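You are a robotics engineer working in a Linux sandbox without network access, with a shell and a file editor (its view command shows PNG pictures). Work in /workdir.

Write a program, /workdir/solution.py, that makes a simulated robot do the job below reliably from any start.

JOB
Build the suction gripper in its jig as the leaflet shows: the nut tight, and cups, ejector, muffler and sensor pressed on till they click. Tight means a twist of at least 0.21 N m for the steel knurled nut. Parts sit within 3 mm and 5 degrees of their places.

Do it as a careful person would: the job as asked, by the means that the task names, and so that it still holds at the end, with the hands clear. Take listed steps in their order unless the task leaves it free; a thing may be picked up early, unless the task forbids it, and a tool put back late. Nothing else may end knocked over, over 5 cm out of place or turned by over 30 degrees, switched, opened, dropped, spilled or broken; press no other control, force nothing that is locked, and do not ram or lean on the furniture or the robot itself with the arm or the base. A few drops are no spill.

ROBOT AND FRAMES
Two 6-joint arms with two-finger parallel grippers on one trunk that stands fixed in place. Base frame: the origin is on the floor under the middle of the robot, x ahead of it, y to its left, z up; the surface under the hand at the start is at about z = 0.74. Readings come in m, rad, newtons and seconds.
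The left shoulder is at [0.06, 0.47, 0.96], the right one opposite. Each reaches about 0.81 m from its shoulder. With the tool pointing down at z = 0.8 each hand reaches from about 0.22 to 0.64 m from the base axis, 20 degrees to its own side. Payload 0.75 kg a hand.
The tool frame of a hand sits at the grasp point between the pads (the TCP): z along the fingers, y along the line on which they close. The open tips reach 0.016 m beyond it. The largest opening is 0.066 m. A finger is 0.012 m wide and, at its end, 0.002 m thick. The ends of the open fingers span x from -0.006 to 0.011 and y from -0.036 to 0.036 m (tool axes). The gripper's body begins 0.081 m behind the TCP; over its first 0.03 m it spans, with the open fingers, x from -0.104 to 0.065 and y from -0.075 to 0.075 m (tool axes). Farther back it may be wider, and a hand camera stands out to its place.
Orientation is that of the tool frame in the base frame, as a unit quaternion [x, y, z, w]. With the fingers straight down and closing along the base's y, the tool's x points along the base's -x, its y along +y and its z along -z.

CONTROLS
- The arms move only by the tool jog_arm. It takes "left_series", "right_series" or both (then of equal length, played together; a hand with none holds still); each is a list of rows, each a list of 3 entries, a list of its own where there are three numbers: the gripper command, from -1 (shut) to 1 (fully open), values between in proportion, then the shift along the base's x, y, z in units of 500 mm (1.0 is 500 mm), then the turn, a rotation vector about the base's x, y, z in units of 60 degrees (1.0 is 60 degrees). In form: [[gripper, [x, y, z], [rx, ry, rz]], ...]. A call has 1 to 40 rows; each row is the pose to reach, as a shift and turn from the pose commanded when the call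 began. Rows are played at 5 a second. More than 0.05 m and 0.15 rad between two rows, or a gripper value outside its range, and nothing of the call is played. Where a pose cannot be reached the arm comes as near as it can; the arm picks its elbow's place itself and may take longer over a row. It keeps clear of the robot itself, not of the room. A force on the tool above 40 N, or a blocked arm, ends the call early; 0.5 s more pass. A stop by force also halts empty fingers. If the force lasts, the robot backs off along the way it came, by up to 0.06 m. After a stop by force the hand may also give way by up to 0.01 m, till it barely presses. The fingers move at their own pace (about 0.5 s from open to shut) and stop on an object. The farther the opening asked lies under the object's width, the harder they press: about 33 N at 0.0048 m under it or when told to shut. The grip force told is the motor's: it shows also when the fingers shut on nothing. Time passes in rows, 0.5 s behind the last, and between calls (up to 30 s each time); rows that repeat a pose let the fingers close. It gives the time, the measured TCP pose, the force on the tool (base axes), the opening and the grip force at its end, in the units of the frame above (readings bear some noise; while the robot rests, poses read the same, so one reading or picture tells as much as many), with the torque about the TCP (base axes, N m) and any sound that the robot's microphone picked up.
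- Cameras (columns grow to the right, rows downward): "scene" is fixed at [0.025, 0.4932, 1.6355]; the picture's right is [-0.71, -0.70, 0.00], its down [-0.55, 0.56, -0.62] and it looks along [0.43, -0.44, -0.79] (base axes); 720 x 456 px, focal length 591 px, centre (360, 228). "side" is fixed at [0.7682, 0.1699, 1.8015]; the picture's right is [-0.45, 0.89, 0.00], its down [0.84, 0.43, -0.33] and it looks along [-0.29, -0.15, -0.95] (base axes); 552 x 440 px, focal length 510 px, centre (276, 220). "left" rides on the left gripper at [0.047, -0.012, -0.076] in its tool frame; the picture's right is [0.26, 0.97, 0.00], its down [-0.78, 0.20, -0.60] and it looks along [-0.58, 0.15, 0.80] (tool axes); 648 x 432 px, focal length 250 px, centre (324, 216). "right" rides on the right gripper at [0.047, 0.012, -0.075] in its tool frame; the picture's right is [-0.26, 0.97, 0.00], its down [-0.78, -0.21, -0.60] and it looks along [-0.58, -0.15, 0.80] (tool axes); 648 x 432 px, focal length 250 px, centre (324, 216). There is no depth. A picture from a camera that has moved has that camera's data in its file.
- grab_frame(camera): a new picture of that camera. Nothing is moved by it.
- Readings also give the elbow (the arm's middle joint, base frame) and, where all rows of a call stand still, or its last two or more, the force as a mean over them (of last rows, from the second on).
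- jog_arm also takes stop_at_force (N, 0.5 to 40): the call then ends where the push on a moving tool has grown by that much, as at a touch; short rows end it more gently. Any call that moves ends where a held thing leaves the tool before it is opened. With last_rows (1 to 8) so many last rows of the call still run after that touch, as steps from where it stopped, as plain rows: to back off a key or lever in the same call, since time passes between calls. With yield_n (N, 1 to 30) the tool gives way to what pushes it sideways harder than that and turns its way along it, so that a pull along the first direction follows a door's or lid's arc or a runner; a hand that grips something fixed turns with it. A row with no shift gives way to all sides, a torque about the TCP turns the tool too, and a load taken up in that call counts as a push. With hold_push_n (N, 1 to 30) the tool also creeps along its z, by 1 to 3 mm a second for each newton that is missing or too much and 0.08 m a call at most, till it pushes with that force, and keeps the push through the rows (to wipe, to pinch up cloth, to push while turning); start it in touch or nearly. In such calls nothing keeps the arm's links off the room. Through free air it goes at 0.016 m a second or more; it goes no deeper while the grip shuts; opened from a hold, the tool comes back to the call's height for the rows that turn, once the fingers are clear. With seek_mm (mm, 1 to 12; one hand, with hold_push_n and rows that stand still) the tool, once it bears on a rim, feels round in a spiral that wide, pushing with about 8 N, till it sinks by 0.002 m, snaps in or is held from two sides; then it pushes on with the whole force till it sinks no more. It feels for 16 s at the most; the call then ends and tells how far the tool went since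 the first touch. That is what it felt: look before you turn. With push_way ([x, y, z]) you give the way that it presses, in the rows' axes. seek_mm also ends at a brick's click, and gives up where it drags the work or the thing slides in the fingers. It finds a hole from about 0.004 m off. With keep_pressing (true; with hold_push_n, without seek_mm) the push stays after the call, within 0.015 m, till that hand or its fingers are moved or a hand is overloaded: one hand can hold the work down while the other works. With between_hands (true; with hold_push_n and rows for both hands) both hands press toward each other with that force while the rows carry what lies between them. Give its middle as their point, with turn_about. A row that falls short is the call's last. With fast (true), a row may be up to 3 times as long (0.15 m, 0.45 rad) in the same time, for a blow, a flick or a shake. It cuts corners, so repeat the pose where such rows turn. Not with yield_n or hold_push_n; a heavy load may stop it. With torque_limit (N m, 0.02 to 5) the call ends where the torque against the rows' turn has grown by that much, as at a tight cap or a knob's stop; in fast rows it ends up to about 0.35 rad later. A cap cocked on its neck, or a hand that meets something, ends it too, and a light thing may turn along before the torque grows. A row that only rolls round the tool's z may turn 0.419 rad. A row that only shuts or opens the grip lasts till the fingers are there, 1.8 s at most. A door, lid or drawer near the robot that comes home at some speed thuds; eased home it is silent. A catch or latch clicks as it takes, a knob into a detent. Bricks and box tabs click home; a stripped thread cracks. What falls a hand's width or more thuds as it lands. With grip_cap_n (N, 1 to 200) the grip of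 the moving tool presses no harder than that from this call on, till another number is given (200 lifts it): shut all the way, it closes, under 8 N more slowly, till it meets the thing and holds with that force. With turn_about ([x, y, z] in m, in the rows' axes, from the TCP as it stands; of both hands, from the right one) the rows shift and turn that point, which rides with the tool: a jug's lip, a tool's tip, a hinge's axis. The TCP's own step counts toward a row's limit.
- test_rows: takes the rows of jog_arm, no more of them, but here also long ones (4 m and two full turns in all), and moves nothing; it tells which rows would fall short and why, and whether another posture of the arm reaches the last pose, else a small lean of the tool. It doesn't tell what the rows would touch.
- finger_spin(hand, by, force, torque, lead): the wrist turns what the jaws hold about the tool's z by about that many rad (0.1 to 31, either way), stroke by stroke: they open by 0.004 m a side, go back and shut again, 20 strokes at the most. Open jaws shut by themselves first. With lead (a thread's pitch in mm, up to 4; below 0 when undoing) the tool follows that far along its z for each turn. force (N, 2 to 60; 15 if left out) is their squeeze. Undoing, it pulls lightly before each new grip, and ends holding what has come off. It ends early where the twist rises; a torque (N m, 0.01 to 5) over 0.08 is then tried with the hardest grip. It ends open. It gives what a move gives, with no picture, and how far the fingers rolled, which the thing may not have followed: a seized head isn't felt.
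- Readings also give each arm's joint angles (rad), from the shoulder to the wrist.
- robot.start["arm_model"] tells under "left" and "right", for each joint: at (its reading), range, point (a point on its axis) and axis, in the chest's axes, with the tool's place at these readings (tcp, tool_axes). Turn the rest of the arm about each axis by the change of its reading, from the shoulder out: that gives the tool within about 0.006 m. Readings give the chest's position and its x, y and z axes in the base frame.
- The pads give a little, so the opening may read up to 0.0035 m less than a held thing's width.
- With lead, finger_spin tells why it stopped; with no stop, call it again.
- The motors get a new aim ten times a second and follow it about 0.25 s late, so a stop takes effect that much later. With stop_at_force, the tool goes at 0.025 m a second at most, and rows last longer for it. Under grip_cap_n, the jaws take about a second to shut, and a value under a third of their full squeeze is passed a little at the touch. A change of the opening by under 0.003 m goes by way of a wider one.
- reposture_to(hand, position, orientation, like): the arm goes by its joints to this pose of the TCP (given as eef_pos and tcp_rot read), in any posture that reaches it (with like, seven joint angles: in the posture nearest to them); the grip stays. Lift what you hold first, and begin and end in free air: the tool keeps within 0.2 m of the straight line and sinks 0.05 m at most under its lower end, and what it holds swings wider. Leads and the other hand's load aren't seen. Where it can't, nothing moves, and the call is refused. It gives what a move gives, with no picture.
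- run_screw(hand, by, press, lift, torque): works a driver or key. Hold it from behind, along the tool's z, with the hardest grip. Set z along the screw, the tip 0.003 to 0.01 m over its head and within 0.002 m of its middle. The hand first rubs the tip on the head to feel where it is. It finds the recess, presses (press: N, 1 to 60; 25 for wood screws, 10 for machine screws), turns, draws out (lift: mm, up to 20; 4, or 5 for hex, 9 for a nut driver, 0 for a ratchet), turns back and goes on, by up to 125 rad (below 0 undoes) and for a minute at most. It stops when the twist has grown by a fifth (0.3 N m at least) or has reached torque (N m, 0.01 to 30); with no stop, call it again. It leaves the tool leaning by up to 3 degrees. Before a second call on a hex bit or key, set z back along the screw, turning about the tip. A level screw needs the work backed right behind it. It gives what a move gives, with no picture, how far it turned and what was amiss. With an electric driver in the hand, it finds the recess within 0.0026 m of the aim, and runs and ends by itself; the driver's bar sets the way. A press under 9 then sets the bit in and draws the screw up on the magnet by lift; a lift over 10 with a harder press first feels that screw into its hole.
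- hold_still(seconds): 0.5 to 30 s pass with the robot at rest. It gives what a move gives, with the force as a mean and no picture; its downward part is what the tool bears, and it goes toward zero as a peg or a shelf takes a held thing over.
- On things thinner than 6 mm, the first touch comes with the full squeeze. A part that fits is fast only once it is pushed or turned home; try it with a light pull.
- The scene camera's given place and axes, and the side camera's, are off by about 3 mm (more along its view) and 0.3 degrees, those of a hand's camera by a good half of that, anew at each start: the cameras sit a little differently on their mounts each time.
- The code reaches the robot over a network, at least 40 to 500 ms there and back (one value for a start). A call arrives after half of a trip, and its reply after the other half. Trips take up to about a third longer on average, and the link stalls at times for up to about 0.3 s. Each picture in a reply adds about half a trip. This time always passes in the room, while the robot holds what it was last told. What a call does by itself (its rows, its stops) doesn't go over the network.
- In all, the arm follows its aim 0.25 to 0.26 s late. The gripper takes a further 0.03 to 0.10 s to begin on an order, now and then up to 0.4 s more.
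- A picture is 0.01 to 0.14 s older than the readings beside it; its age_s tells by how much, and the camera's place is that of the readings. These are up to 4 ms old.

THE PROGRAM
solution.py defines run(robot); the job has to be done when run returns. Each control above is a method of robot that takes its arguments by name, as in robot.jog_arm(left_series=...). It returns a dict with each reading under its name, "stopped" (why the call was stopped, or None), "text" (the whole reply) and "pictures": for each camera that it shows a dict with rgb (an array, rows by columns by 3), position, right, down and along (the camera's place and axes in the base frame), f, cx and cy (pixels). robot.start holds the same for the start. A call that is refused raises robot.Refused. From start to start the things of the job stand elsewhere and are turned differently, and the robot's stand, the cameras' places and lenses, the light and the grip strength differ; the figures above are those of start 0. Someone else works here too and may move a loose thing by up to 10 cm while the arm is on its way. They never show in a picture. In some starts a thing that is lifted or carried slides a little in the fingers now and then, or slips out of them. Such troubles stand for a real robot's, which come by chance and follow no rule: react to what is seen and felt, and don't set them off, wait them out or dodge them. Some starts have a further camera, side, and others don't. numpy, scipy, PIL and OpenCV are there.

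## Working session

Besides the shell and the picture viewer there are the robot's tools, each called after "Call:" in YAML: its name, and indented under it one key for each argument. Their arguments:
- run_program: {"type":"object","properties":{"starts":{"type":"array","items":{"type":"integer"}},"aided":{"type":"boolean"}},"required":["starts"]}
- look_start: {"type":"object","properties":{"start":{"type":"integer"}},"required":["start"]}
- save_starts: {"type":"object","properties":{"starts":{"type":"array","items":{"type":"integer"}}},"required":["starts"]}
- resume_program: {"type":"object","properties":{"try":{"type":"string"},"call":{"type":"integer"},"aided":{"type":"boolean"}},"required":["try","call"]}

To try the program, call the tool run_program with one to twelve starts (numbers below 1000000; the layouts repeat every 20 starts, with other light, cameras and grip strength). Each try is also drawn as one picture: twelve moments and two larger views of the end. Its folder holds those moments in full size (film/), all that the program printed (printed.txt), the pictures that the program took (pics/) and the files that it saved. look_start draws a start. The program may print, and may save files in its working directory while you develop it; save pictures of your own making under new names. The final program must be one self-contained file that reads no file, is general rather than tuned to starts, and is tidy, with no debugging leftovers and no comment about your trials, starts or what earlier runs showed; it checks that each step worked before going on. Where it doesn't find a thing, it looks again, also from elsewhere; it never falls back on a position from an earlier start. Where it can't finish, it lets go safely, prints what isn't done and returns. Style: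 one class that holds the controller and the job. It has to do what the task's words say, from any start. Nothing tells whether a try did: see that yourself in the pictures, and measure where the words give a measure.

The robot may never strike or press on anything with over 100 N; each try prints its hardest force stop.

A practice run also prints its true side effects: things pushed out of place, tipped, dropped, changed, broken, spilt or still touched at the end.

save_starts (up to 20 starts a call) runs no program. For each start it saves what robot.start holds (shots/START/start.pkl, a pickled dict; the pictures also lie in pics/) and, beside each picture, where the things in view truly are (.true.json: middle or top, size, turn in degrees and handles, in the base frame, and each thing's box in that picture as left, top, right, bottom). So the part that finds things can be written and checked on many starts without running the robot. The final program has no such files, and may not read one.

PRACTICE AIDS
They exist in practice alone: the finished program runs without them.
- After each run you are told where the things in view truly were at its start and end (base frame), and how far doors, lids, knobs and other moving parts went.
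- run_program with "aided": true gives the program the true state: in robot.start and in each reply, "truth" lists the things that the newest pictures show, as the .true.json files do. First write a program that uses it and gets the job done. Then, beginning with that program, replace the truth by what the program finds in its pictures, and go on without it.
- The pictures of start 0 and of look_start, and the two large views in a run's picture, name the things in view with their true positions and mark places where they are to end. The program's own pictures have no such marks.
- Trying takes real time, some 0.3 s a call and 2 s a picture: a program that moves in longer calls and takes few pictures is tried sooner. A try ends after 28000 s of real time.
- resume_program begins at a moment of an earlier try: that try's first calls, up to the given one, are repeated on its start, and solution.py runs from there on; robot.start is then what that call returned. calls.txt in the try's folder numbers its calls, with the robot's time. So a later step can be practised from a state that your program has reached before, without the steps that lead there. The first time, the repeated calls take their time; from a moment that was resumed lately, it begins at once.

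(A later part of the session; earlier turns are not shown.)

```bash
cd /workdir; cat src/a_head.py src/b_arm.py src/c_vision.py
```

```text
"""Builds the suction gripper in its jig, in the order of the leaflet.

The arms are soft and their readings are off by degrees, so every grasp and every insertion is steered by the
hand's own camera: models of the jig and the parts are fitted to the edges in its pictures.
"""
from types import SimpleNamespace

import cv2
import numpy as np
from scipy.spatial import ConvexHull
from scipy.spatial.transform import Rotation

MM = 1e-3
DEG = np.pi / 180
UP = np.array([0.0, 0.0, 1.0])


# ---------------------------------------------------------------- poses (4 x 4 matrices)

def rot_x(a):
    return np.array([[1, 0, 0], [0, np.cos(a), -np.sin(a)], [0, np.sin(a), np.cos(a)]])


def rot_y(a):
    return np.array([[np.cos(a), 0, np.sin(a)], [0, 1, 0], [-np.sin(a), 0, np.cos(a)]])


def rot_z(a):
    return np.array([[np.cos(a), -np.sin(a), 0], [np.sin(a), np.cos(a), 0], [0, 0, 1]])


def pose(position=(0, 0, 0), axes=None):
    T = np.eye(4)
    T[:3, 3] = position
    if axes is not None:
        T[:3, :3] = axes
    return T


def upright(position, yaw=0.0):
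    return pose(position, rot_z(yaw))


def inverse(T):
    return pose(-T[:3, :3].T @ T[:3, 3], T[:3, :3].T)


def moved(T, points):
    return np.asarray(points) @ T[:3, :3].T + T[:3, 3]


def shifted(T, shift):
    return pose(T[:3, 3] + shift, T[:3, :3])


def rotation_vector(R):
    return Rotation.from_matrix(R).as_rotvec()


def twist_pose(twist):
    return pose(twist[:3], Rotation.from_rotvec(twist[3:]).as_matrix())


def twist_between(A, B):
    """Shift and turn from pose A to pose B, in A's axes."""
    D = inverse(A) @ B
    return np.r_[D[:3, 3], rotation_vector(D[:3, :3])]


def yaw_of(T):
    return np.arctan2(T[1, 0] - T[0, 1], T[0, 0] + T[1, 1])


def lean_of(T):
    return np.arccos(np.clip(T[2, 2], -1, 1))


def wrapped(angle, period=2 * np.pi):
    return (angle + period / 2) % period - period / 2


def unit(v):
    return v / (np.linalg.norm(v, axis=-1, keepdims=True) + 1e-12)


def spread(shift_mm, turn_deg):
    """Covariance of a pose from its standard deviations: one number or three for each."""
    return np.diag(np.r_[np.ones(3) * shift_mm * MM, np.ones(3) * turn_deg * DEG] ** 2)


# ---------------------------------------------------------------- an arm, in the base's axes from its shoulder

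UPPER_ARM, FOREARM, HAND = np.array([0.05955, 0.0, 0.3]), 0.3, 0.1998
JOINT_RANGE = np.array([[-3.0, -1.8, 0.05, -3.0, -1.8, -3.0], [3.0, 1.2, 3.0, 3.0, 2.15, 3.0]])
STIFFNESS = np.array([43.0, 265.0, 227.0, 78.0, 37.0, 10.4])
JOINT_SIGNS = {"left": np.array([-1, 1, 1, -1, 1, -1]), "right": np.ones(6)}
SHOULDERS = {"left": np.array([0.06, 0.47, 0.0]), "right": np.array([0.06, -0.47, 0.0])}
GRIP_POINT = np.array([4.0, 0.0, 11.0]) * MM


def read_pose(reply, side):
    return pose(reply[f"{side}_eef_pos"], Rotation.from_quat(reply[f"{side}_tcp_rot"]).as_matrix())


def told_pose(picture):
    """A camera's pose as it goes by the readings."""
    axes = np.array([picture["right"], picture["down"], picture["along"]]).T
    return pose(picture["position"], Rotation.from_matrix(axes).as_matrix())


def arm_pose(q):
    upper = rot_z(q[0]) @ rot_y(q[1])
    fore = upper @ rot_y(q[2] - np.pi / 2)
    axes = fore @ rot_x(q[3]) @ rot_y(q[4]) @ rot_x(q[5]) @ rot_y(np.pi / 2)
    return pose(upper @ UPPER_ARM + FOREARM * fore[:, 0] + HAND * axes[:, 2], axes)


def wrist_place(T):
    return T[:3, 3] - HAND * T[:3, 2]


def arm_joints(T, roll=0.0):
    """The joint angles for a tool pose; of the wrist's two postures the one nearer to the given forearm roll."""
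    wrist, upper = wrist_place(T), np.linalg.norm(UPPER_ARM)
    crook = np.arctan2(UPPER_ARM[0], UPPER_ARM[2])
    bend = np.arccos(np.clip((wrist @ wrist - upper ** 2 - FOREARM ** 2) / (2 * upper * FOREARM), -1, 1))
    waist = np.arctan2(wrist[1], wrist[0])
    shoulder = (np.arctan2(np.hypot(wrist[0], wrist[1]), wrist[2]) - crook
                - np.arctan2(FOREARM * np.sin(bend), upper + FOREARM * np.cos(bend)))
    M = (rot_z(waist) @ rot_y(shoulder + bend + crook - np.pi / 2)).T @ T[:3, :3] @ rot_y(-np.pi / 2)
    q = np.array([waist, shoulder, bend + crook, np.arctan2(M[1, 0], -M[2, 0]), np.arccos(np.clip(M[0, 0], -1, 1)),
                  np.arctan2(M[0, 1], M[0, 2])])
    if abs(wrapped(q[3] - roll)) > np.pi / 2:
        q[3:] = wrapped(q[3] + np.pi), -q[4], wrapped(q[5] + np.pi)
    return q


def slopes_of(function, x):
    """How a pose shifts and turns (in its own axes) with each of the numbers that it depends on."""
    T = function(x)
    return np.array([twist_between(T, function(x + 1e-5 * step)) for step in np.eye(len(x))]).T / 1e-5


def weight_levers(q):
    """How far the weight that the shoulder, the elbow and the wrist's pitch bear stands out from them (m)."""
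    elbow = (rot_y(q[1]) @ UPPER_ARM)[0]
    wrist = FOREARM * np.sin(q[1] + q[2])
    hand = rot_y(q[1] + q[2] - np.pi / 2) @ rot_x(q[3]) @ rot_y(q[4])
    return np.array([0, 0.9 * elbow + 0.55 * wrist + 0.025 * hand[0, 0], 0.55 * wrist + 0.025 * hand[0, 0], 0,
                     0.1 * (hand[0, 0] * hand[1, 1] - hand[1, 0] * hand[0, 1]), 0])


def hand_pose(point, heading, tilt):
    """The hand with its grip on a point, the jaws closing level, the fingers leaning toward the heading."""
    axes = rot_z(heading) @ rot_y(np.pi - tilt)
    return pose(point - axes @ GRIP_POINT, axes)


def camera_mount(side):
    mirror = 1 if side == "left" else -1
    axes = rot_z(-mirror * 14.87 * DEG) @ rot_y(-36.63 * DEG) @ rot_z(np.pi / 2)
    return pose(np.array([47.0, -12.5 * mirror, -75.0]) * MM, axes)


# What the readings leave out: the joints' zeros and their bending under weight, the stand's place against the jig,
# and two twists of the hand, one that stays and one that comes and goes with the posture.
ERROR_SPREAD = np.r_[0.014, 0.014, 0.02, 0.035, 0.03, 0.04, 0.02, 0.04, 0.1, 0.015, 0.015, 0.002, 2.5 * DEG,
                     [1 * MM] * 3, [0.2 * DEG] * 3, [1 * MM] * 3, [0.25 * DEG] * 3]
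PASSING = slice(19, 25)
WORK_MIDDLE = np.array([0.53, 0.0, 0.0])


def stand_of(arm, errors):
    return upright(WORK_MIDDLE + errors[9:12], errors[12]) @ pose(arm.shoulder - WORK_MIDDLE)


def joint_errors(q, errors):
    return errors[:6] + weight_levers(q) * np.r_[0, errors[6:8], 0, errors[8], 0]


def true_pose(arm, q, errors=None):
    errors = arm.errors if errors is None else errors
    return stand_of(arm, errors) @ arm_pose(q + joint_errors(q, errors)) @ twist_pose(errors[13:19] + errors[PASSING])


def from_shoulder(arm, T):
    twist = twist_pose(arm.errors[13:19] + arm.errors[PASSING])
    return inverse(stand_of(arm, arm.errors)) @ T @ inverse(twist)


def joints_for(arm, T, roll=0.0):
    """The readings at which the hand truly has this pose."""
    q = arm_joints(from_shoulder(arm, T), roll)
    return q - joint_errors(q - joint_errors(q, arm.errors), arm.errors)


def stretch_of(arm, q):
    return np.linalg.norm(wrist_place(arm_pose(q)))


def sag_of(q):
    """How far the resting joints lie beyond their aim when friction holds none of their load."""
    return weight_levers(q) * np.array([0, 0.074, 0.038, 0, 0.09, 0])


def drag_of(sag):
    """How far the aim must lead a joint to keep it moving against its friction."""
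    return np.array([2.6, 8.5 + 430 * sag[1], 6.5, 2.5, 4, 3]) * 1e-3


def backed_off(T, distance):
    """The hand drawn back midway between straight up and along its fingers, which keeps the grip point in view."""
    return shifted(T, distance * unit(UP - T[:3, 2]))


# ---------------------------------------------------------------- convex solids, given in mm

COLOURS = {
    "mat": (62, 90, 90), "plate": (100, 100, 106), "black": (26, 26, 32), "tray": (56, 54, 58),
    "orange": (160, 76, 38), "red": (140, 40, 45), "blue": (50, 95, 150), "yellow": (165, 140, 50),
    "white": (200, 200, 195), "alloy": (118, 118, 118), "steel": (110, 110, 110), "hole": (40, 40, 40),
    "room": (120, 130, 130), "finger": (40, 40, 45),
}
STUFF = {name: k for k, name in enumerate(COLOURS)}
RGB = np.array(list(COLOURS.values()), float)
VIVID = np.isin(list(COLOURS), ["orange", "red", "blue", "yellow"])
FICKLE = np.isin(list(COLOURS), ["steel", "hole", "room"])


def solid(corners, stuff, points=(), steps=(), lathe=None):
    """A convex solid with samples of its sharp edges; a turned one also has an outline that moves with the view."""
    corners = np.asarray(corners, float) * MM
    planes = np.unique(ConvexHull(corners).equations.round(7), axis=0)
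    middle = (corners.min(0) + corners.max(0)) / 2
    return SimpleNamespace(planes=planes, corners=corners, middle=middle, stuff=STUFF[stuff], lathe=lathe,
                           radius=np.linalg.norm(corners - middle, axis=1).max(),
                           points=np.reshape(points, (-1, 3)) * MM, steps=np.reshape(steps, (-1, 3)) * MM)


def block(x, y, z, stuff, foot=True):
    """A box between the given limits. A thin one is a mark; it and one without a foot show only their top."""
    ring = [(x[0], y[0]), (x[1], y[0]), (x[1], y[1]), (x[0], y[1])]
    low, high = ([np.array([*c, level], float) for c in ring] for level in z)
    lines = [(high[k], high[k - 1]) for k in range(4)]
    if foot and z[1] - z[0] > 1:
        lines += [(low[k], low[k - 1]) for k in range(4)] + list(zip(low, high))
    points, steps = [], []
    for a, b in lines:
        count = int(np.ceil(np.linalg.norm(b - a) ** 0.75 - 1e-6))
        points += [a + (b - a) * (k + 0.5) / count for k in range(count)]
        steps += [(b - a) / count] * count
    return solid(low + high, stuff, points, steps)


def turned(profile, stuff, at=(0, 0), rims=True):
    """Solids turned about z from a profile of (height, radius) pairs."""
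    solids = []
    for (z0, r0), (z1, r1) in zip(profile, profile[1:]):
        if z1 <= z0:
            continue
        angles = np.arange(24) * np.pi / 12
        corners = [(at[0] + r * np.cos(a), at[1] + r * np.sin(a), z) for z, r in ((z0, r0), (z1, r1)) for a in angles]
        points, steps = [], []
        for z, r in ([(z0, r0), (z1, r1)] if z1 - z0 > 0.5 else [(z1, r1)]) if rims else []:
            count = 8 * int(np.ceil(r ** 0.6 + 0.3))
            for a in (np.arange(count) + 0.5) * 2 * np.pi / count:
                points.append((at[0] + r * np.cos(a), at[1] + r * np.sin(a), z))
                steps.append(np.array([-np.sin(a), np.cos(a), 0]) * 2 * np.pi * r / count)
        lathe = np.array([*at, z0, r0, z1, r1]) * MM if z1 - z0 > 0.9 else None
        solids.append(solid(corners, stuff, points, steps, lathe))
    return solids


def disc(radius, z, stuff, at=(0, 0)):
    """A round mark or the mouth of a hole, on a face at height z."""
    return turned([(z - 0.1, radius), (z + 0.1, radius)], stuff, at)


def outline(lathe, eye):
    """Samples of the two lines along which a cone's side turns away from the eye."""
    x, y, z0, r0, z1, r1 = lathe
    across = np.hypot(eye[0] - x, eye[1] - y) + 1e-9
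    ratio = (r0 + (r1 - r0) * (eye[2] - z0) / (z1 - z0)) / across
    if abs(ratio) >= 1:
        return np.zeros((0, 3)), np.zeros((0, 3))
    count = int(np.ceil((z1 - z0) / (1.2 * MM) - 1e-6))
    points, steps = [], []
    for angle in np.arctan2(eye[1] - y, eye[0] - x) + np.arccos(ratio) * np.array([1, -1]):
        a = np.array([x + r0 * np.cos(angle), y + r0 * np.sin(angle), z0])
        b = np.array([x + r1 * np.cos(angle), y + r1 * np.sin(angle), z1])
        points.append(a + (b - a) * ((np.arange(count) + 0.5) / count)[:, None])
        steps.append(np.tile((b - a) / count, (count, 1)))
    return np.vstack(points), np.vstack(steps)


# ---------------------------------------------------------------- bodies and views

def body(shape, T, cov=None, parent=None, name=""):
    """Solids at a pose T in their parent's axes (or the room's), which is uncertain by cov in their own."""
    return SimpleNamespace(shape=shape, T=T, cov=cov, parent=parent, name=name)


def placed(thing):
    return thing.T if thing.parent is None else placed(thing.parent) @ thing.T


def rides_on(thing, other):
    return thing is not None and (thing is other or rides_on(thing.parent, other))


def make_view(picture, camera):
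    image = picture["rgb"].astype(np.float32)
    return SimpleNamespace(image=image, camera=camera, f=picture["f"], likeness=None,
                           centre=np.array([picture["cx"], picture["cy"]]) - 0.5,
                           light=cv2.GaussianBlur(image.mean(2), (0, 0), 3.0) + 0.25 * float(image.mean()))


def project(view, points):
    local = moved(inverse(placed(view.camera)), points)
    depth = np.maximum(local[..., 2:], 1e-4)
    return view.centre + view.f * local[..., :2] / depth, depth[..., 0]


def sight_lines(view, pixels):
    local = np.c_[(np.reshape(pixels, (-1, 2)) - view.centre) / view.f, np.ones(np.size(pixels) // 2)]
    return unit(local) @ placed(view.camera)[:3, :3].T


def on_level(view, pixels, z):
    eye, lines = placed(view.camera)[:3, 3], sight_lines(view, pixels)
    return eye + lines * ((z - eye[2]) / np.minimum(lines[:, 2], -1e-3))[:, None]


def inside(view, pixels, margin=4):
    height, width = view.image.shape[:2]
    return np.all((pixels > margin) & (pixels < [width - 1 - margin, height - 1 - margin]), axis=-1)


def sample(image, pixels):
    grid = pixels.astype(np.float32)
    grid = grid if grid.ndim == 3 else grid[:, None]
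    values = cv2.remap(image, grid, None, cv2.INTER_LINEAR, borderMode=cv2.BORDER_REPLICATE)
    return values if pixels.ndim == 3 else values[:, 0]


def cast(eye, lines, bodies):
    """Distance, stuff and surface normal of what each sight line meets first."""
    depth, normal = np.full(len(lines), np.inf), np.tile(UP, (len(lines), 1))
    near_mat = (lines[:, 2] < 0) & (np.hypot(lines[:, 0], lines[:, 1]) * (eye[2] - 0.74) < -0.22 * lines[:, 2])
    stuff = np.where(near_mat | (lines[:, 2] < -0.5), STUFF["mat"], STUFF["room"])
    for thing in bodies:
        T = placed(thing)
        origin, local = moved(inverse(T), eye), lines @ T[:3, :3]
        for part in thing.shape:
            offset = part.middle - origin
            near = np.flatnonzero(offset @ offset - (local @ offset) ** 2 < part.radius ** 2)
            if len(near) == 0:
                continue
            slope = local[near] @ part.planes[:, :3].T
            reach = -(part.planes[:, :3] @ origin + part.planes[:, 3]) / np.where(slope == 0, 1e-12, slope)
            entries = np.where(slope < 0, reach, -np.inf)
            entry = entries.max(1)
            hit = (entry > 0) & (entry < np.where(slope >= 0, reach, np.inf).min(1)) & (entry < depth[near])
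            depth[near[hit]], stuff[near[hit]] = entry[hit], part.stuff
            normal[near[hit]] = part.planes[entries[hit].argmax(1), :3] @ T[:3, :3].T
    return depth, stuff, normal


def edge_pixels(view, edges):
    """Where the edge samples lie in the room and in the picture, their normals there, and their lengths."""
    points, ends = np.empty((2, len(edges.points), 3))
    for k, thing in enumerate(edges.bodies):
        own, T = edges.owner == k, placed(thing)
        points[own], ends[own] = moved(T, edges.points[own]), moved(T, edges.points[own] + 0.1 * edges.steps[own])
    pixels = project(view, points)[0]
    along = (project(view, ends)[0] - pixels) * 10
    return points, pixels, unit(along)[:, ::-1] * [1, -1], np.linalg.norm(along, axis=1)


def keep_edges(edges, chosen):
    for key, value in vars(edges).items():
        if isinstance(value, np.ndarray):
            setattr(edges, key, value[chosen])


def visible_edges(view, bodies, others):
    """The edges of the bodies that should show, each with the change of colour to expect across it."""
    eye = placed(view.camera)[:3, 3]
    found = []
    for k, thing in enumerate(bodies):
        local_eye = moved(inverse(placed(thing)), eye)
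        for part in thing.shape:
            found.append((part.points, part.steps, k))
            if part.lathe is not None:
                found.append((*outline(part.lathe, local_eye), k))
    edges = SimpleNamespace(bodies=bodies, points=np.vstack([f[0] for f in found]),
                            steps=np.vstack([f[1] for f in found]),
                            owner=np.concatenate([np.full(len(f[0]), f[2]) for f in found]))
    points, pixels, _, _ = edge_pixels(view, edges)
    keep_edges(edges, inside(view, pixels) & (project(view, points)[1] > 0.02))
    scene = list(bodies) + [b for b in others if not any(b is own for own in bodies)]
    points = edge_pixels(view, edges)[0]
    keep_edges(edges, cast(eye, unit(points - eye), scene)[0] > np.linalg.norm(points - eye, axis=1) - 0.8 * MM)
    points, pixels, normals, lengths = edge_pixels(view, edges)
    sides = [cast(eye, sight_lines(view, pixels + side * normals), scene) for side in (-0.9, 0.9, -2.5, 2.5)]
    (depth_a, a, normal_a), (depth_b, b, normal_b) = sides[:2]
    crease = (np.sum(normal_a * normal_b, 1) < 0.8) | (np.abs(np.minimum(depth_a, 9) - np.minimum(depth_b, 9)) > 0.012)
    change = RGB[b] - RGB[a]
    vivid = VIVID[a] | VIVID[b]
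    change -= change.mean(1, keepdims=True) * np.where(vivid | (np.abs(change.mean(1)) < 42), 0.92, 0.0)[:, None]
    grey_pair = ~vivid & (np.ptp(change, axis=1) < 10) & (np.abs(change.mean(1)) < 10)
    darkest = (a == STUFF["black"]) | (b == STUFF["black"])
    change[darkest & ~vivid] = np.where(a == STUFF["black"], 1.0, -1.0)[darkest & ~vivid, None]
    edges.signed = (a != b) & (vivid | darkest | ~(FICKLE[a] | FICKLE[b] | grey_pair))
    edges.filter = np.where(edges.signed[:, None], unit(change), 3 ** -0.5)
    crowded = (sides[2][1] != a) | (sides[3][1] != b)
    edges.weight = np.minimum(lengths / 3, 1) * np.where(a == b, 0.3, 1) * np.where(crowded, 0.4, 1)
    edges.outer = a != b
    distance = np.linalg.norm(points - eye, axis=1)
    by_finger = np.any([(side[1] == STUFF["finger"]) & ((side[0] < distance) | ~vivid) for side in sides], axis=0)
    keep_edges(edges, ((a != b) | (crease & (a != STUFF["black"]))) & ~by_finger)
    return edges


def contrast(edges, slopes, light):
    """How strongly the colour slopes (samples x places x rgb) look like the expected edges."""
    along = np.einsum("npc,nc->np", slopes, edges.filter)
    return np.where(edges.signed[:, None], along, np.linalg.norm(slopes, axis=2)) / light


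def pixel_jacobian(view, edges, points, free):
    """How the samples move in the picture (samples x 2 x 6 per free body) as the free bodies shift and turn."""
    C = placed(view.camera)
    local = moved(inverse(C), points)
    lens = np.zeros((len(points), 2, 3))
    lens[:, 0, 0] = lens[:, 1, 1] = 1
    lens[:, :, 2] = -local[:, :2] / local[:, 2:]
    lens = (lens * (view.f / local[:, 2])[:, None, None]) @ C[:3, :3].T
    blocks = []
    for thing in free:
        T = placed(thing)
        sign = np.array([rides_on(b, thing) for b in edges.bodies], float)[edges.owner] - rides_on(view.camera, thing)
        shift = lens @ T[:3, :3] * sign[:, None, None]
        blocks += [shift, np.cross(moved(inverse(T), points)[:, None], shift)]
    return np.concatenate(blocks, axis=2)


def nearest_edges(view, edges, pixels, normals, doubt):
    """For each sample the offset (pixels, along its normal) and strength of the likeliest edge in the picture."""
    span = int(np.clip(np.ceil(2.5 * doubt.max()), 3, 14))
    offsets = np.arange(-span - 1, span + 1.1, 0.5)
    places = pixels[:, None] + offsets[:, None] * normals[:, None]
    sideways = normals[:, None, ::-1] * [1, -1]
    profile = sum(sample(view.image, places + k * sideways) for k in (-1, 0, 1)) / 3
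    strength = contrast(edges, (profile[:, 3:] - profile[:, :-3]) / 1.5, sample(view.light, pixels)[:, None])
    strength = (strength[:, 1:] + strength[:, :-1]) / 2
    before, here, after, offsets = strength[:, :-2], strength[:, 1:-1], strength[:, 2:], offsets[3:-3]
    merit = np.where((here >= before) & (here > after) & (here > 0), np.abs(here) ** 0.7, 0)
    merit = merit * np.exp(-0.5 * (offsets / doubt[:, None]) ** 2)
    rows, best = np.arange(len(pixels)), merit.argmax(1)
    before, here, after = before[rows, best], here[rows, best], after[rows, best]
    fine = np.clip(0.25 * (before - after) / np.minimum(before - 2 * here + after, -1e-9), -0.25, 0.25)
    return offsets[best] + fine, np.where(merit[rows, best] > 0, here, 0)


def prior_information(free):
    information = np.zeros((6 * len(free),) * 2)
    for k, thing in enumerate(free):
        information[6 * k:6 * k + 6, 6 * k:6 * k + 6] = np.linalg.inv(thing.cov + 1e-13 * np.eye(6))
    return information


def refine(sightings, free, priors, doubts):
    """Pulls the free bodies to where their edges lie on those of the pictures; gives the joint covariance."""
    prior = prior_information(free)
    for doubt in doubts:
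        hessian = prior.copy()
        pull = prior @ np.concatenate([twist_between(b.T, T) for b, T in zip(free, priors)])
        for view, edges in sightings:
            if len(edges.points) == 0:
                continue
            points, pixels, normals, _ = edge_pixels(view, edges)
            offset, strength = nearest_edges(view, edges, pixels, normals, np.full(len(pixels), doubt + 0.6))
            clear = strength ** 2 / (strength ** 2 + 0.035 ** 2) * inside(view, pixels, 2)
            weight = edges.weight * clear / (1 + (offset / doubt) ** 2) / max(1.2, doubt) ** 2
            J = np.einsum("nk,nkj->nj", normals, pixel_jacobian(view, edges, points, free))
            hessian += J.T @ (J * weight[:, None])
            pull += J.T @ (weight * offset)
            edges.offset, edges.match = offset, clear * np.exp(-0.5 * (offset / 0.9) ** 2)
        step = np.linalg.solve(hessian, pull)
        for k, thing in enumerate(free):
            thing.T = thing.T @ twist_pose(step[6 * k:6 * k + 6])
    return np.linalg.inv(hessian)


def coarse_guesses(view, edges, free, count):
    """The best few steps of the free bodies, from a grid over the ways in which their edges may be displaced."""
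    few = SimpleNamespace(**vars(edges))
    share = np.cumsum(edges.weight * np.where(edges.signed, 1, 0.5))
    keep_edges(few, np.searchsorted(share, (np.arange(220) + 0.5) / 220 * share[-1]))
    points, pixels, normals, _ = edge_pixels(view, few)
    root = np.linalg.cholesky(np.linalg.inv(prior_information(free)))
    J = pixel_jacobian(view, few, points, free) @ root
    _, sizes, ways = np.linalg.svd(np.einsum("nk,nkj->nj", normals, J) / np.sqrt(len(pixels)), full_matrices=False)
    pitch = 1.0
    while np.prod(2 * np.floor(2.8 * sizes[:4] / pitch) + 1) > 6000:
        pitch *= 1.15
    halves = np.floor(2.8 * sizes[:4] / pitch)
    axes = [np.arange(-n, n + 1) * pitch / max(size, 1e-9) for n, size in zip(halves, sizes)]
    grid = np.stack(np.meshgrid(*axes, indexing="ij"), -1).reshape(-1, 4)
    grid = grid[np.linalg.norm(grid, axis=1) < 3.3]
    blur = round(max(0.8, 0.6 * pitch), 1)
    smooth = cv2.GaussianBlur(view.image, (0, 0), blur)
    places = pixels[:, None] + np.einsum("nkj,gj->ngk", J @ ways[:4].T, grid)
    slopes = sum(sample(cv2.Sobel(smooth, cv2.CV_32F, 1 - k, k, scale=0.125), places) * normals[:, k, None, None]
                 for k in (0, 1))
    strength = contrast(few, slopes, sample(view.light, places)) * np.hypot(blur, 1) * inside(view, places, 1)
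    merit = np.tanh(np.maximum(strength, -0.02) / 0.12).mean(0) - 0.004 * np.sum(grid ** 2, 1)
    guesses = []
    while len(guesses) < count and merit.max() > -1:
        best = grid[merit.argmax()]
        guesses.append(root @ ways[:4].T @ best)
        merit[np.linalg.norm((grid - best) * sizes[:4], axis=1) < max(2.5, 1.8 * pitch)] = -1
    return guesses, pitch


def support(edges, thing=None):
    """The share of a body's expected outline that the picture bears out, and how much of it there is."""
    weight = edges.weight * np.where(edges.outer, 1, 0.3)
    if thing is not None:
        weight = weight * np.array([b is thing for b in edges.bodies])[edges.owner]
    total = weight.sum()
    return (float(weight @ edges.match / total) if total > 0 else 0.0), float(total)


def align(view, bodies, free, others, count=4):
    """Searches the free bodies' uncertainty for the poses at which the picture shows these bodies best."""
    priors = [b.T for b in free]
    edges = visible_edges(view, bodies, others)
    if edges.weight.sum() < 4:
        return 0.0
    guesses, pitch = coarse_guesses(view, edges, free, count)
    information, results = prior_information(free), []
    for guess in guesses:
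        for k, thing in enumerate(free):
            thing.T = priors[k] @ twist_pose(guess[6 * k:6 * k + 6])
        refine([(view, edges)], free, priors, np.geomspace(max(1.2, pitch), 0.7, 7))
        step = np.concatenate([twist_between(T, b.T) for b, T in zip(free, priors)])
        results.append((support(edges)[0] - 0.004 * step @ information @ step, [b.T for b in free]))
    merit, poses = max(results, key=lambda result: result[0])
    for thing, T in zip(free, poses):
        thing.T = T
    return merit
```

```bash
cd /workdir; cat src/d_shapes.py src/e_search.py
```

```text
# ---------------------------------------------------------------- the things, in mm from the middle of their foot

TABLE = 0.74
STEM_PLACES = [(31, -90), (-31, -90), (48, 90), (-48, 90)]
TRAY_COLUMNS = (-82.5, -27.5, 27.5, 82.5)


def mark(x, y, z, stuff):
    return block(x, y, (z - 0.1, z + 0.1), stuff)


def slab(x, y, height, stuff):
    """A plate whose sides lie in shadow."""
    return [block((-x, x), (-y, y), (height - 0.5, height), stuff),
            block((0.3 - x, x - 0.3), (0.3 - y, y - 0.3), (0, height - 0.5), "hole", foot=False)]


def jig_shape():
    shape = slab(76, 122, 10, "plate") + [mark((-68, -56), (-35.2, 35.2), 10, "white")]
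    for at in STEM_PLACES:
        shape += turned([(10, 12.7), (31.2, 12.7)], "black", at)
    for side in (1, -1):
        for inner, z in ((15.6, (10, 16.3)), (17.1, (16.3, 17.8))):
            wall = sorted((side * inner, side * 23.25))
            shape += [block(wall, (-20, 20), z, "black"), block((-20, 20), wall, z, "black")]
        for y in (113, -113):
            shape += turned([(10, 4.1), (12.5, 4.1)], "steel", (side * 66.9, y))
    return shape


def tray_shape():
    rings = [turned([(8, 11.75), (14.1, 11.75)], "hole", (60, y))[0] for y in TRAY_COLUMNS]
    return slab(90, 114.5, 8, "tray") + rings


def frame_shape():
    shape = [block((-22, 22), (-76, 76), (0, 8), "orange"), block((-61, 61), (76, 104), (0, 8), "orange"),
             block((-44, 44), (-104, -76), (0, 8), "orange")] + disc(5.4, 8, "hole")
    for at in STEM_PLACES:
        shape += disc(4.5, 8, "hole", at)
    for y, stuff in ((52, "black"), (-52, "yellow")):
        shape.append(mark((-18, 18), (y - 11, y + 11), 8, stuff))
        for x, radius in ((-10, 3.6), (11, 2.6)):
            shape += turned([(8, radius), (13.8, radius), (15, radius - 1.2)], "steel", (x, y))
    return shape


def ejector_shape():
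    return ([block((-19, 19), (-12, 12), (0, 25), "black"), mark((-15.2, -6.6), (-8.5, 8.5), 25, "white"),
             block((-31, -19), (-5, 5), (11, 21), "finger", foot=False)])


def sensor_shape():
    return ([block((-17.5, 17.5), (-12.6, 12.6), (0, 23), "yellow"), mark((0, 12.3), (-9.7, 9.7), 23, "black")]
            + disc(2.5, 23.3, "hole", (-9.6, 5.9)) + disc(2.5, 23.3, "hole", (-9.6, -5.9)))


SHAPES = {
    "jig": jig_shape(),
    "tray": tray_shape(),
    "frame": frame_shape(),
    "ejector": ejector_shape(),
    "sensor": sensor_shape(),
    "holder": [block((-20, 20), (-20, 20), (0, 14), "black")],
    "flange": (turned([(9, 28), (19, 28), (19, 20), (33, 20)], "alloy")
               + turned([(33, 4.6), (52.5, 4.6), (54, 3.6)], "steel")),
    "stem": turned([(0, 8), (21, 8), (21, 3.9), (58.7, 3.9), (62, 2.4)], "steel"),
    "nut": turned([(0, 15.7), (15, 15.7)], "steel") + disc(5.4, 15, "hole"),
    "muffler": turned([(0, 7.8), (5, 7.8)], "black") + turned([(5, 7.8), (29.5, 7.8), (31, 6.3)], "white"),
    "sleeve": turned([(0, 8.9), (20, 8.9)], "red") + disc(4.3, 20, "hole"),
    "cup": turned([(0, 8.4), (13, 8.4), (15.9, 14), (18, 10), (23.9, 15), (26.4, 10), (31, 16), (32, 16)], "blue"),
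}
BOSS = [block((-14.6, 14.6), (-14.6, 14.6), (0, 9), "alloy")]


# ---------------------------------------------------------------- the hand, in mm in the tool's axes

FINGER = ([(-1.1, 0, 16), (8.5, 0, 16.2), (-1.1, 2.5, 15.7), (8.6, 2.5, 15.7), (-14, 3.4, -20), (16, 17.5, -20),
           (-29, 8, -63), (27, 8, -65), (-29, 20, -59), (25, 28, -54)],
          [(28.3, 8.5, -49), (28, 26, -47.6), (32.2, 8, -54), (28, 28, -54), (31.4, 8.3, -65), (28, 26, -60),
           (25, 8.4, -73), (13, 26, -72), (-22, 9, -76), (-22, 30, -76), (20.5, 7.6, -43), (18, 26, -46)])
FINGER_LINES = np.array([[(8.58, 2.52, 15.73), (15.92, 17.48, -20)], [(-1.07, -0.15, 15.94), (-13.98, 3.4, -20)],
                         [(8.36, -0.02, 16.19), (-1.07, -0.15, 15.94)]])


def fingers(opening):
    return [solid((np.array(part) + [0, opening / MM / 2, 0]) * [1, side, 1], "finger")
            for part in FINGER for side in (1, -1)]


def hand_body(side):
    """The rail, the wrist and the two camera mounts."""
    rail = [(x * w, y * reach, z) for w, reach in ((36, 25), (24, 75)) for x in (1, -1) for y in (1, -1)
            for z in (-79, -111)]
    eye = [(x, y * (1 if side == "right" else -1), z) for y in (0, 26)
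           for x, z in ((65.5, -81), (51, -70.5), (36, -85), (55, -96))]
    return [solid(rail, "finger"), solid(eye, "finger"), block((-104, -30), (-24, 24), (-135, -82), "finger"),
            block((-38, 38), (-38, 38), (-225, -111), "finger")]


def finger_edges(view, hand, opening):
    """Samples of the fingertips' straight edges, with their normals pointing off the finger."""
    sides = np.repeat([1, -1], 54)[:, None] * [0, 1, 0] + [1, 0, 1]
    shares = [(np.arange(count) + 0.7) / (count + 0.4) for count in (24, 24, 6)]
    points = np.vstack([a + (b - a) * share[:, None] for (a, b), share in zip(FINGER_LINES, shares)] * 2)
    steps = np.vstack([np.tile(b - a, (len(share), 1)) for (a, b), share in zip(FINGER_LINES, shares)] * 2)
    edges = SimpleNamespace(bodies=[hand], points=(points * MM + [0, opening / 2, 0]) * sides,
                            steps=steps * sides * MM / 24, owner=np.zeros(108, int), weight=np.ones(108),
                            filter=np.tile(unit(np.array([0.3, 1, 1])), (108, 1)), signed=np.ones(108, bool),
                            outer=np.ones(108, bool))
    _, pixels, normals, _ = edge_pixels(view, edges)
    cores = project(view, moved(placed(hand), np.array([3 * MM, opening / 2 + 5 * MM, -8 * MM]) * sides))[0]
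    edges.steps *= np.sign(np.sum((pixels - cores) * normals, axis=1))[:, None]
    return edges


def skin(shape):
    """Points all over the edges and tops of some solids."""
    points = []
    for part in shape:
        low, high = part.corners.min(0), part.corners.max(0)
        spans = [np.linspace(a, b, int((b - a) / (10 * MM)) + 2) for a, b in zip(low[:2], high[:2])]
        top = np.stack(np.meshgrid(*spans, [high[2]]), -1).reshape(-1, 3)
        points += [part.corners, top[depth_in(part, top) > -1e-5]]
    return np.vstack(points)


def depth_in(part, points):
    return -(points @ part.planes[:, :3].T + part.planes[:, 3]).max(1)


def gap_to(shape, T, cloud):
    """How far some solids at a pose stay from the table and from a cloud of points, up to 4 cm."""
    local, gap = moved(inverse(T), cloud), 0.04
    for part in shape:
        near = local[np.sum((local - part.middle) ** 2, axis=1) < (part.radius + gap) ** 2]
        gap = min(gap, moved(T, part.corners)[:, 2].min() - TABLE, -depth_in(part, near).max(initial=-1))
    return gap


# ---------------------------------------------------------------- finding things by their colours

# Logarithms of green over red, of blue over green and of the brightness over the mat's: means, then deviations.
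TONES = {
    "mat": (0.22, 0, 0, 0.055, 0.04, 0.3), "plate": (0.01, 0.025, 0, 0.045, 0.04, 0.35),
    "black": (0.05, 0.14, -0.83, 0.06, 0.07, 0.22), "tray": (0.035, 0.11, -0.6, 0.06, 0.055, 0.18),
    "orange": (-0.58, -0.5, -0.15, 0.13, 0.13, 0.35), "red": (-0.78, 0.09, -0.4, 0.17, 0.08, 0.35),
    "blue": (0.48, 0.33, 0, 0.12, 0.07, 0.35), "yellow": (-0.15, -0.68, 0.2, 0.07, 0.19, 0.35),
    "white": (-0.01, -0.02, 0.55, 0.045, 0.04, 0.25), "alloy": (0, 0, 0.2, 0.05, 0.04, 0.35),
    "steel": (0.01, -0.01, 0.05, 0.06, 0.055, 0.45), "hole": (0, 0.08, -0.6, 0.3, 0.15, 0.4),
    "room": (0, 0, 0, 9, 9, 9), "finger": (0.04, 0.1, -0.6, 0.15, 0.15, 0.5),
}


def likeness(view):
    """For each stuff and pixel, from 0 to 1, how well the pixel's colour suits that stuff."""
    if view.likeness is None:
        logs = np.log(cv2.GaussianBlur(view.image, (0, 0), 0.7) + 6)
        tones = np.dstack([logs[..., 1] - logs[..., 0], logs[..., 2] - logs[..., 1], logs.mean(2)])
        on_mat = (np.abs(tones[..., 0] - 0.22) < 0.11) & (np.abs(tones[..., 1]) < 0.07)
        tones[..., 2] -= np.median(tones[..., 2][on_mat] if on_mat.sum() > 2000 else tones[..., 2])
        table = np.array([TONES[name] for name in COLOURS], np.float32)
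        view.likeness = np.array([1 / (1 + (np.sum(((tones - t[:3]) / t[3:]) ** 2, 2) / 7) ** 2) for t in table])
    return view.likeness


def cloud_of(bodies):
    return np.vstack([moved(placed(b), part.corners) for b in bodies for part in b.shape])


def rendering(view, bodies, side=36):
    """A square grid of pixels over the bodies, with what each would show if nothing else were there."""
    eye = placed(view.camera)[:3, 3]
    corners = project(view, cloud_of(bodies))[0].clip(-400, 1100)
    low, high = corners.min(0), corners.max(0)
    rim = 0.14 * (high - low).min() + 2
    pixels = np.stack(np.meshgrid(*np.linspace(low - rim, high + rim, side).T), -1).reshape(-1, 2)
    lines = sight_lines(view, pixels)
    depth, stuff, _ = cast(eye, lines, bodies)
    return pixels, lines, depth, stuff


def resemblance(view, bodies, others):
    """How well the colours suit the bodies where these should show, and what share of them should."""
    pixels, lines, depth, stuff = rendering(view, bodies)
    others = [b for b in others if not any(b is own for own in bodies)]
    shown = (depth < cast(placed(view.camera)[:3, 3], lines, others)[0] + 0.3 * MM) & inside(view, pixels, 1)
    shown &= np.isfinite(depth)
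    if not shown.any():
        return 0.0, 0.0
    columns, rows = pixels[shown].round().astype(int).T
    weight = np.bincount(stuff[shown])[stuff[shown]] ** -0.3
    suits = likeness(view)[stuff[shown], rows, columns]
    return float(weight @ suits / weight.sum()), float(shown.sum() / np.isfinite(depth).sum())


def template(view, bodies):
    """Points on the bodies with their stuff, and points just outside their outline."""
    side = 28
    _, lines, depth, stuff = rendering(view, bodies, side)
    hit = np.isfinite(depth)
    if hit.sum() < 8:
        return None
    mask = hit.reshape(side, side).astype(np.uint8)
    around = np.flatnonzero(cv2.dilate(mask, np.ones((5, 5))) > cv2.dilate(mask, np.ones((3, 3))))
    share = np.cumsum(np.bincount(stuff[hit])[stuff[hit]] ** -0.5)
    chosen = np.flatnonzero(hit)[np.searchsorted(share, (np.arange(60) + 0.5) / 60 * share[-1])]
    around = around[np.linspace(0, len(around) - 1, 24).astype(int)]
    eye = placed(view.camera)[:3, 3]
    points = eye + lines[chosen] * depth[chosen, None]
    beside = eye + lines[around] * ((points[:, 2].mean() - eye[2]) / lines[around, 2])[:, None]
    return np.vstack([points, beside]), stuff[chosen], np.bincount(stuff[hit]).argmax()


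def covered(view, bodies):
    """The pixels that the bodies take up."""
    mask = np.zeros(view.image.shape[:2], np.uint8)
    for thing in bodies:
        for part in thing.shape:
            pixels, depth = project(view, moved(placed(thing), part.corners))
            if depth.max() > 0.01:
                cv2.fillConvexPoly(mask, cv2.convexHull(pixels.clip(-9000, 9000).astype(np.int32)), 1)
    return mask > 0


def likely_poses(view, bodies, rests, period, area, hidden, count=3):
    """The poses of the first body, from a grid over the area and all turns of each rest, that suit the colours best."""
    maps = np.pad(np.where(hidden, np.float32(0.4), likeness(view)), ((0, 0), (1, 1), (1, 1)), constant_values=0.4)
    leader, before = bodies[0], bodies[0].T
    radius = np.ptp(cloud_of(bodies), axis=0)[:2].max() / 2
    pitch = np.clip(0.2 * radius, 3 * MM, 9 * MM)
    grid = np.stack(np.meshgrid(np.arange(*area[0], pitch), np.arange(*area[1], pitch), [0]), -1).reshape(-1, 3)
    grid = grid[inside(view, project(view, grid + TABLE * UP)[0], 10)]
    tiles = np.unique(np.floor(grid / 0.16), axis=0, return_inverse=True)[1].ravel()
    found = []
    for places in (grid[tiles == k] for k in np.unique(tiles)):
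        middle = places.mean(0)
        for rest in rests:
            turn = period if lean_of(rest) < 0.5 else 2 * np.pi
            for yaw in np.linspace(0, turn, max(1, int(turn * radius / pitch / 1.7)), endpoint=False):
                leader.T = upright(middle, yaw) @ rest
                sampled = template(view, bodies)
                if sampled is None:
                    continue
                points, stuff, main = sampled
                pixels = project(view, points[None] + (places - middle)[:, None])[0] + 1.5
                columns, rows = (pixels[..., k].clip(0, maps.shape[2 - k] - 1).astype(int) for k in (0, 1))
                within = maps[stuff, rows[:, :len(stuff)], columns[:, :len(stuff)]].mean(1)
                merit = within * (1 - 0.7 * maps[main, rows[:, len(stuff):], columns[:, len(stuff):]].mean(1))
                for _ in range(count):
                    best = merit.argmax()
                    found.append((merit[best], shifted(leader.T, places[best] - middle)))
                    merit[np.linalg.norm(places - places[best], axis=1) < radius] = 0
    leader.T = before
    poses = []
    for merit, T in sorted(found, key=lambda entry: -entry[0]):
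        steps = [twist_between(T, other) for other in poses]
        if merit > 0.3 and all(np.linalg.norm(s[:3]) + radius * np.linalg.norm(s[3:]) > 0.8 * radius for s in steps):
            poses.append(T)
            if len(poses) == count:
                break
    return poses


def resting_spread(T, shift_mm, turn_deg):
    """Covariance, in its own axes, of a thing that may slide and turn on a level face."""
    axes = np.kron(np.eye(2), T[:3, :3])
    return axes.T @ spread([shift_mm, shift_mm, 0.15], [0.15, 0.15, turn_deg]) @ axes


def boss_merits(view, flange, others, yaws):
    """How well a picture of the flange from below bears out each of some turns of its square boss."""
    copy = body(flange.shape, placed(flange), spread(3, [1, 1, 0.1]))
    align(view, [copy], [copy], others)
    centred, copy.cov, merits = copy.T, spread(1, [1, 1, 0.1]), []
    for yaw in yaws:
        copy.T = centred
        edges = visible_edges(view, [copy, body(BOSS, upright((0, 0, 0), yaw), parent=copy)], others)
        keep_edges(edges, (edges.owner == 0) | (edges.points[:, 2] < 8.9 * MM))
        own = edges.owner == 1
        edges.weight = np.where(own, np.minimum(edge_pixels(view, edges)[3] / 3, 1), edges.weight / 2)
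        refine([(view, edges)], [copy], [centred], (2, 1.5, 1, 0.7, 0.7))
        merits.append(edges.weight[own] @ edges.match[own] / edges.weight[own].sum() if own.any() else 0.0)
    return np.array(merits)
```

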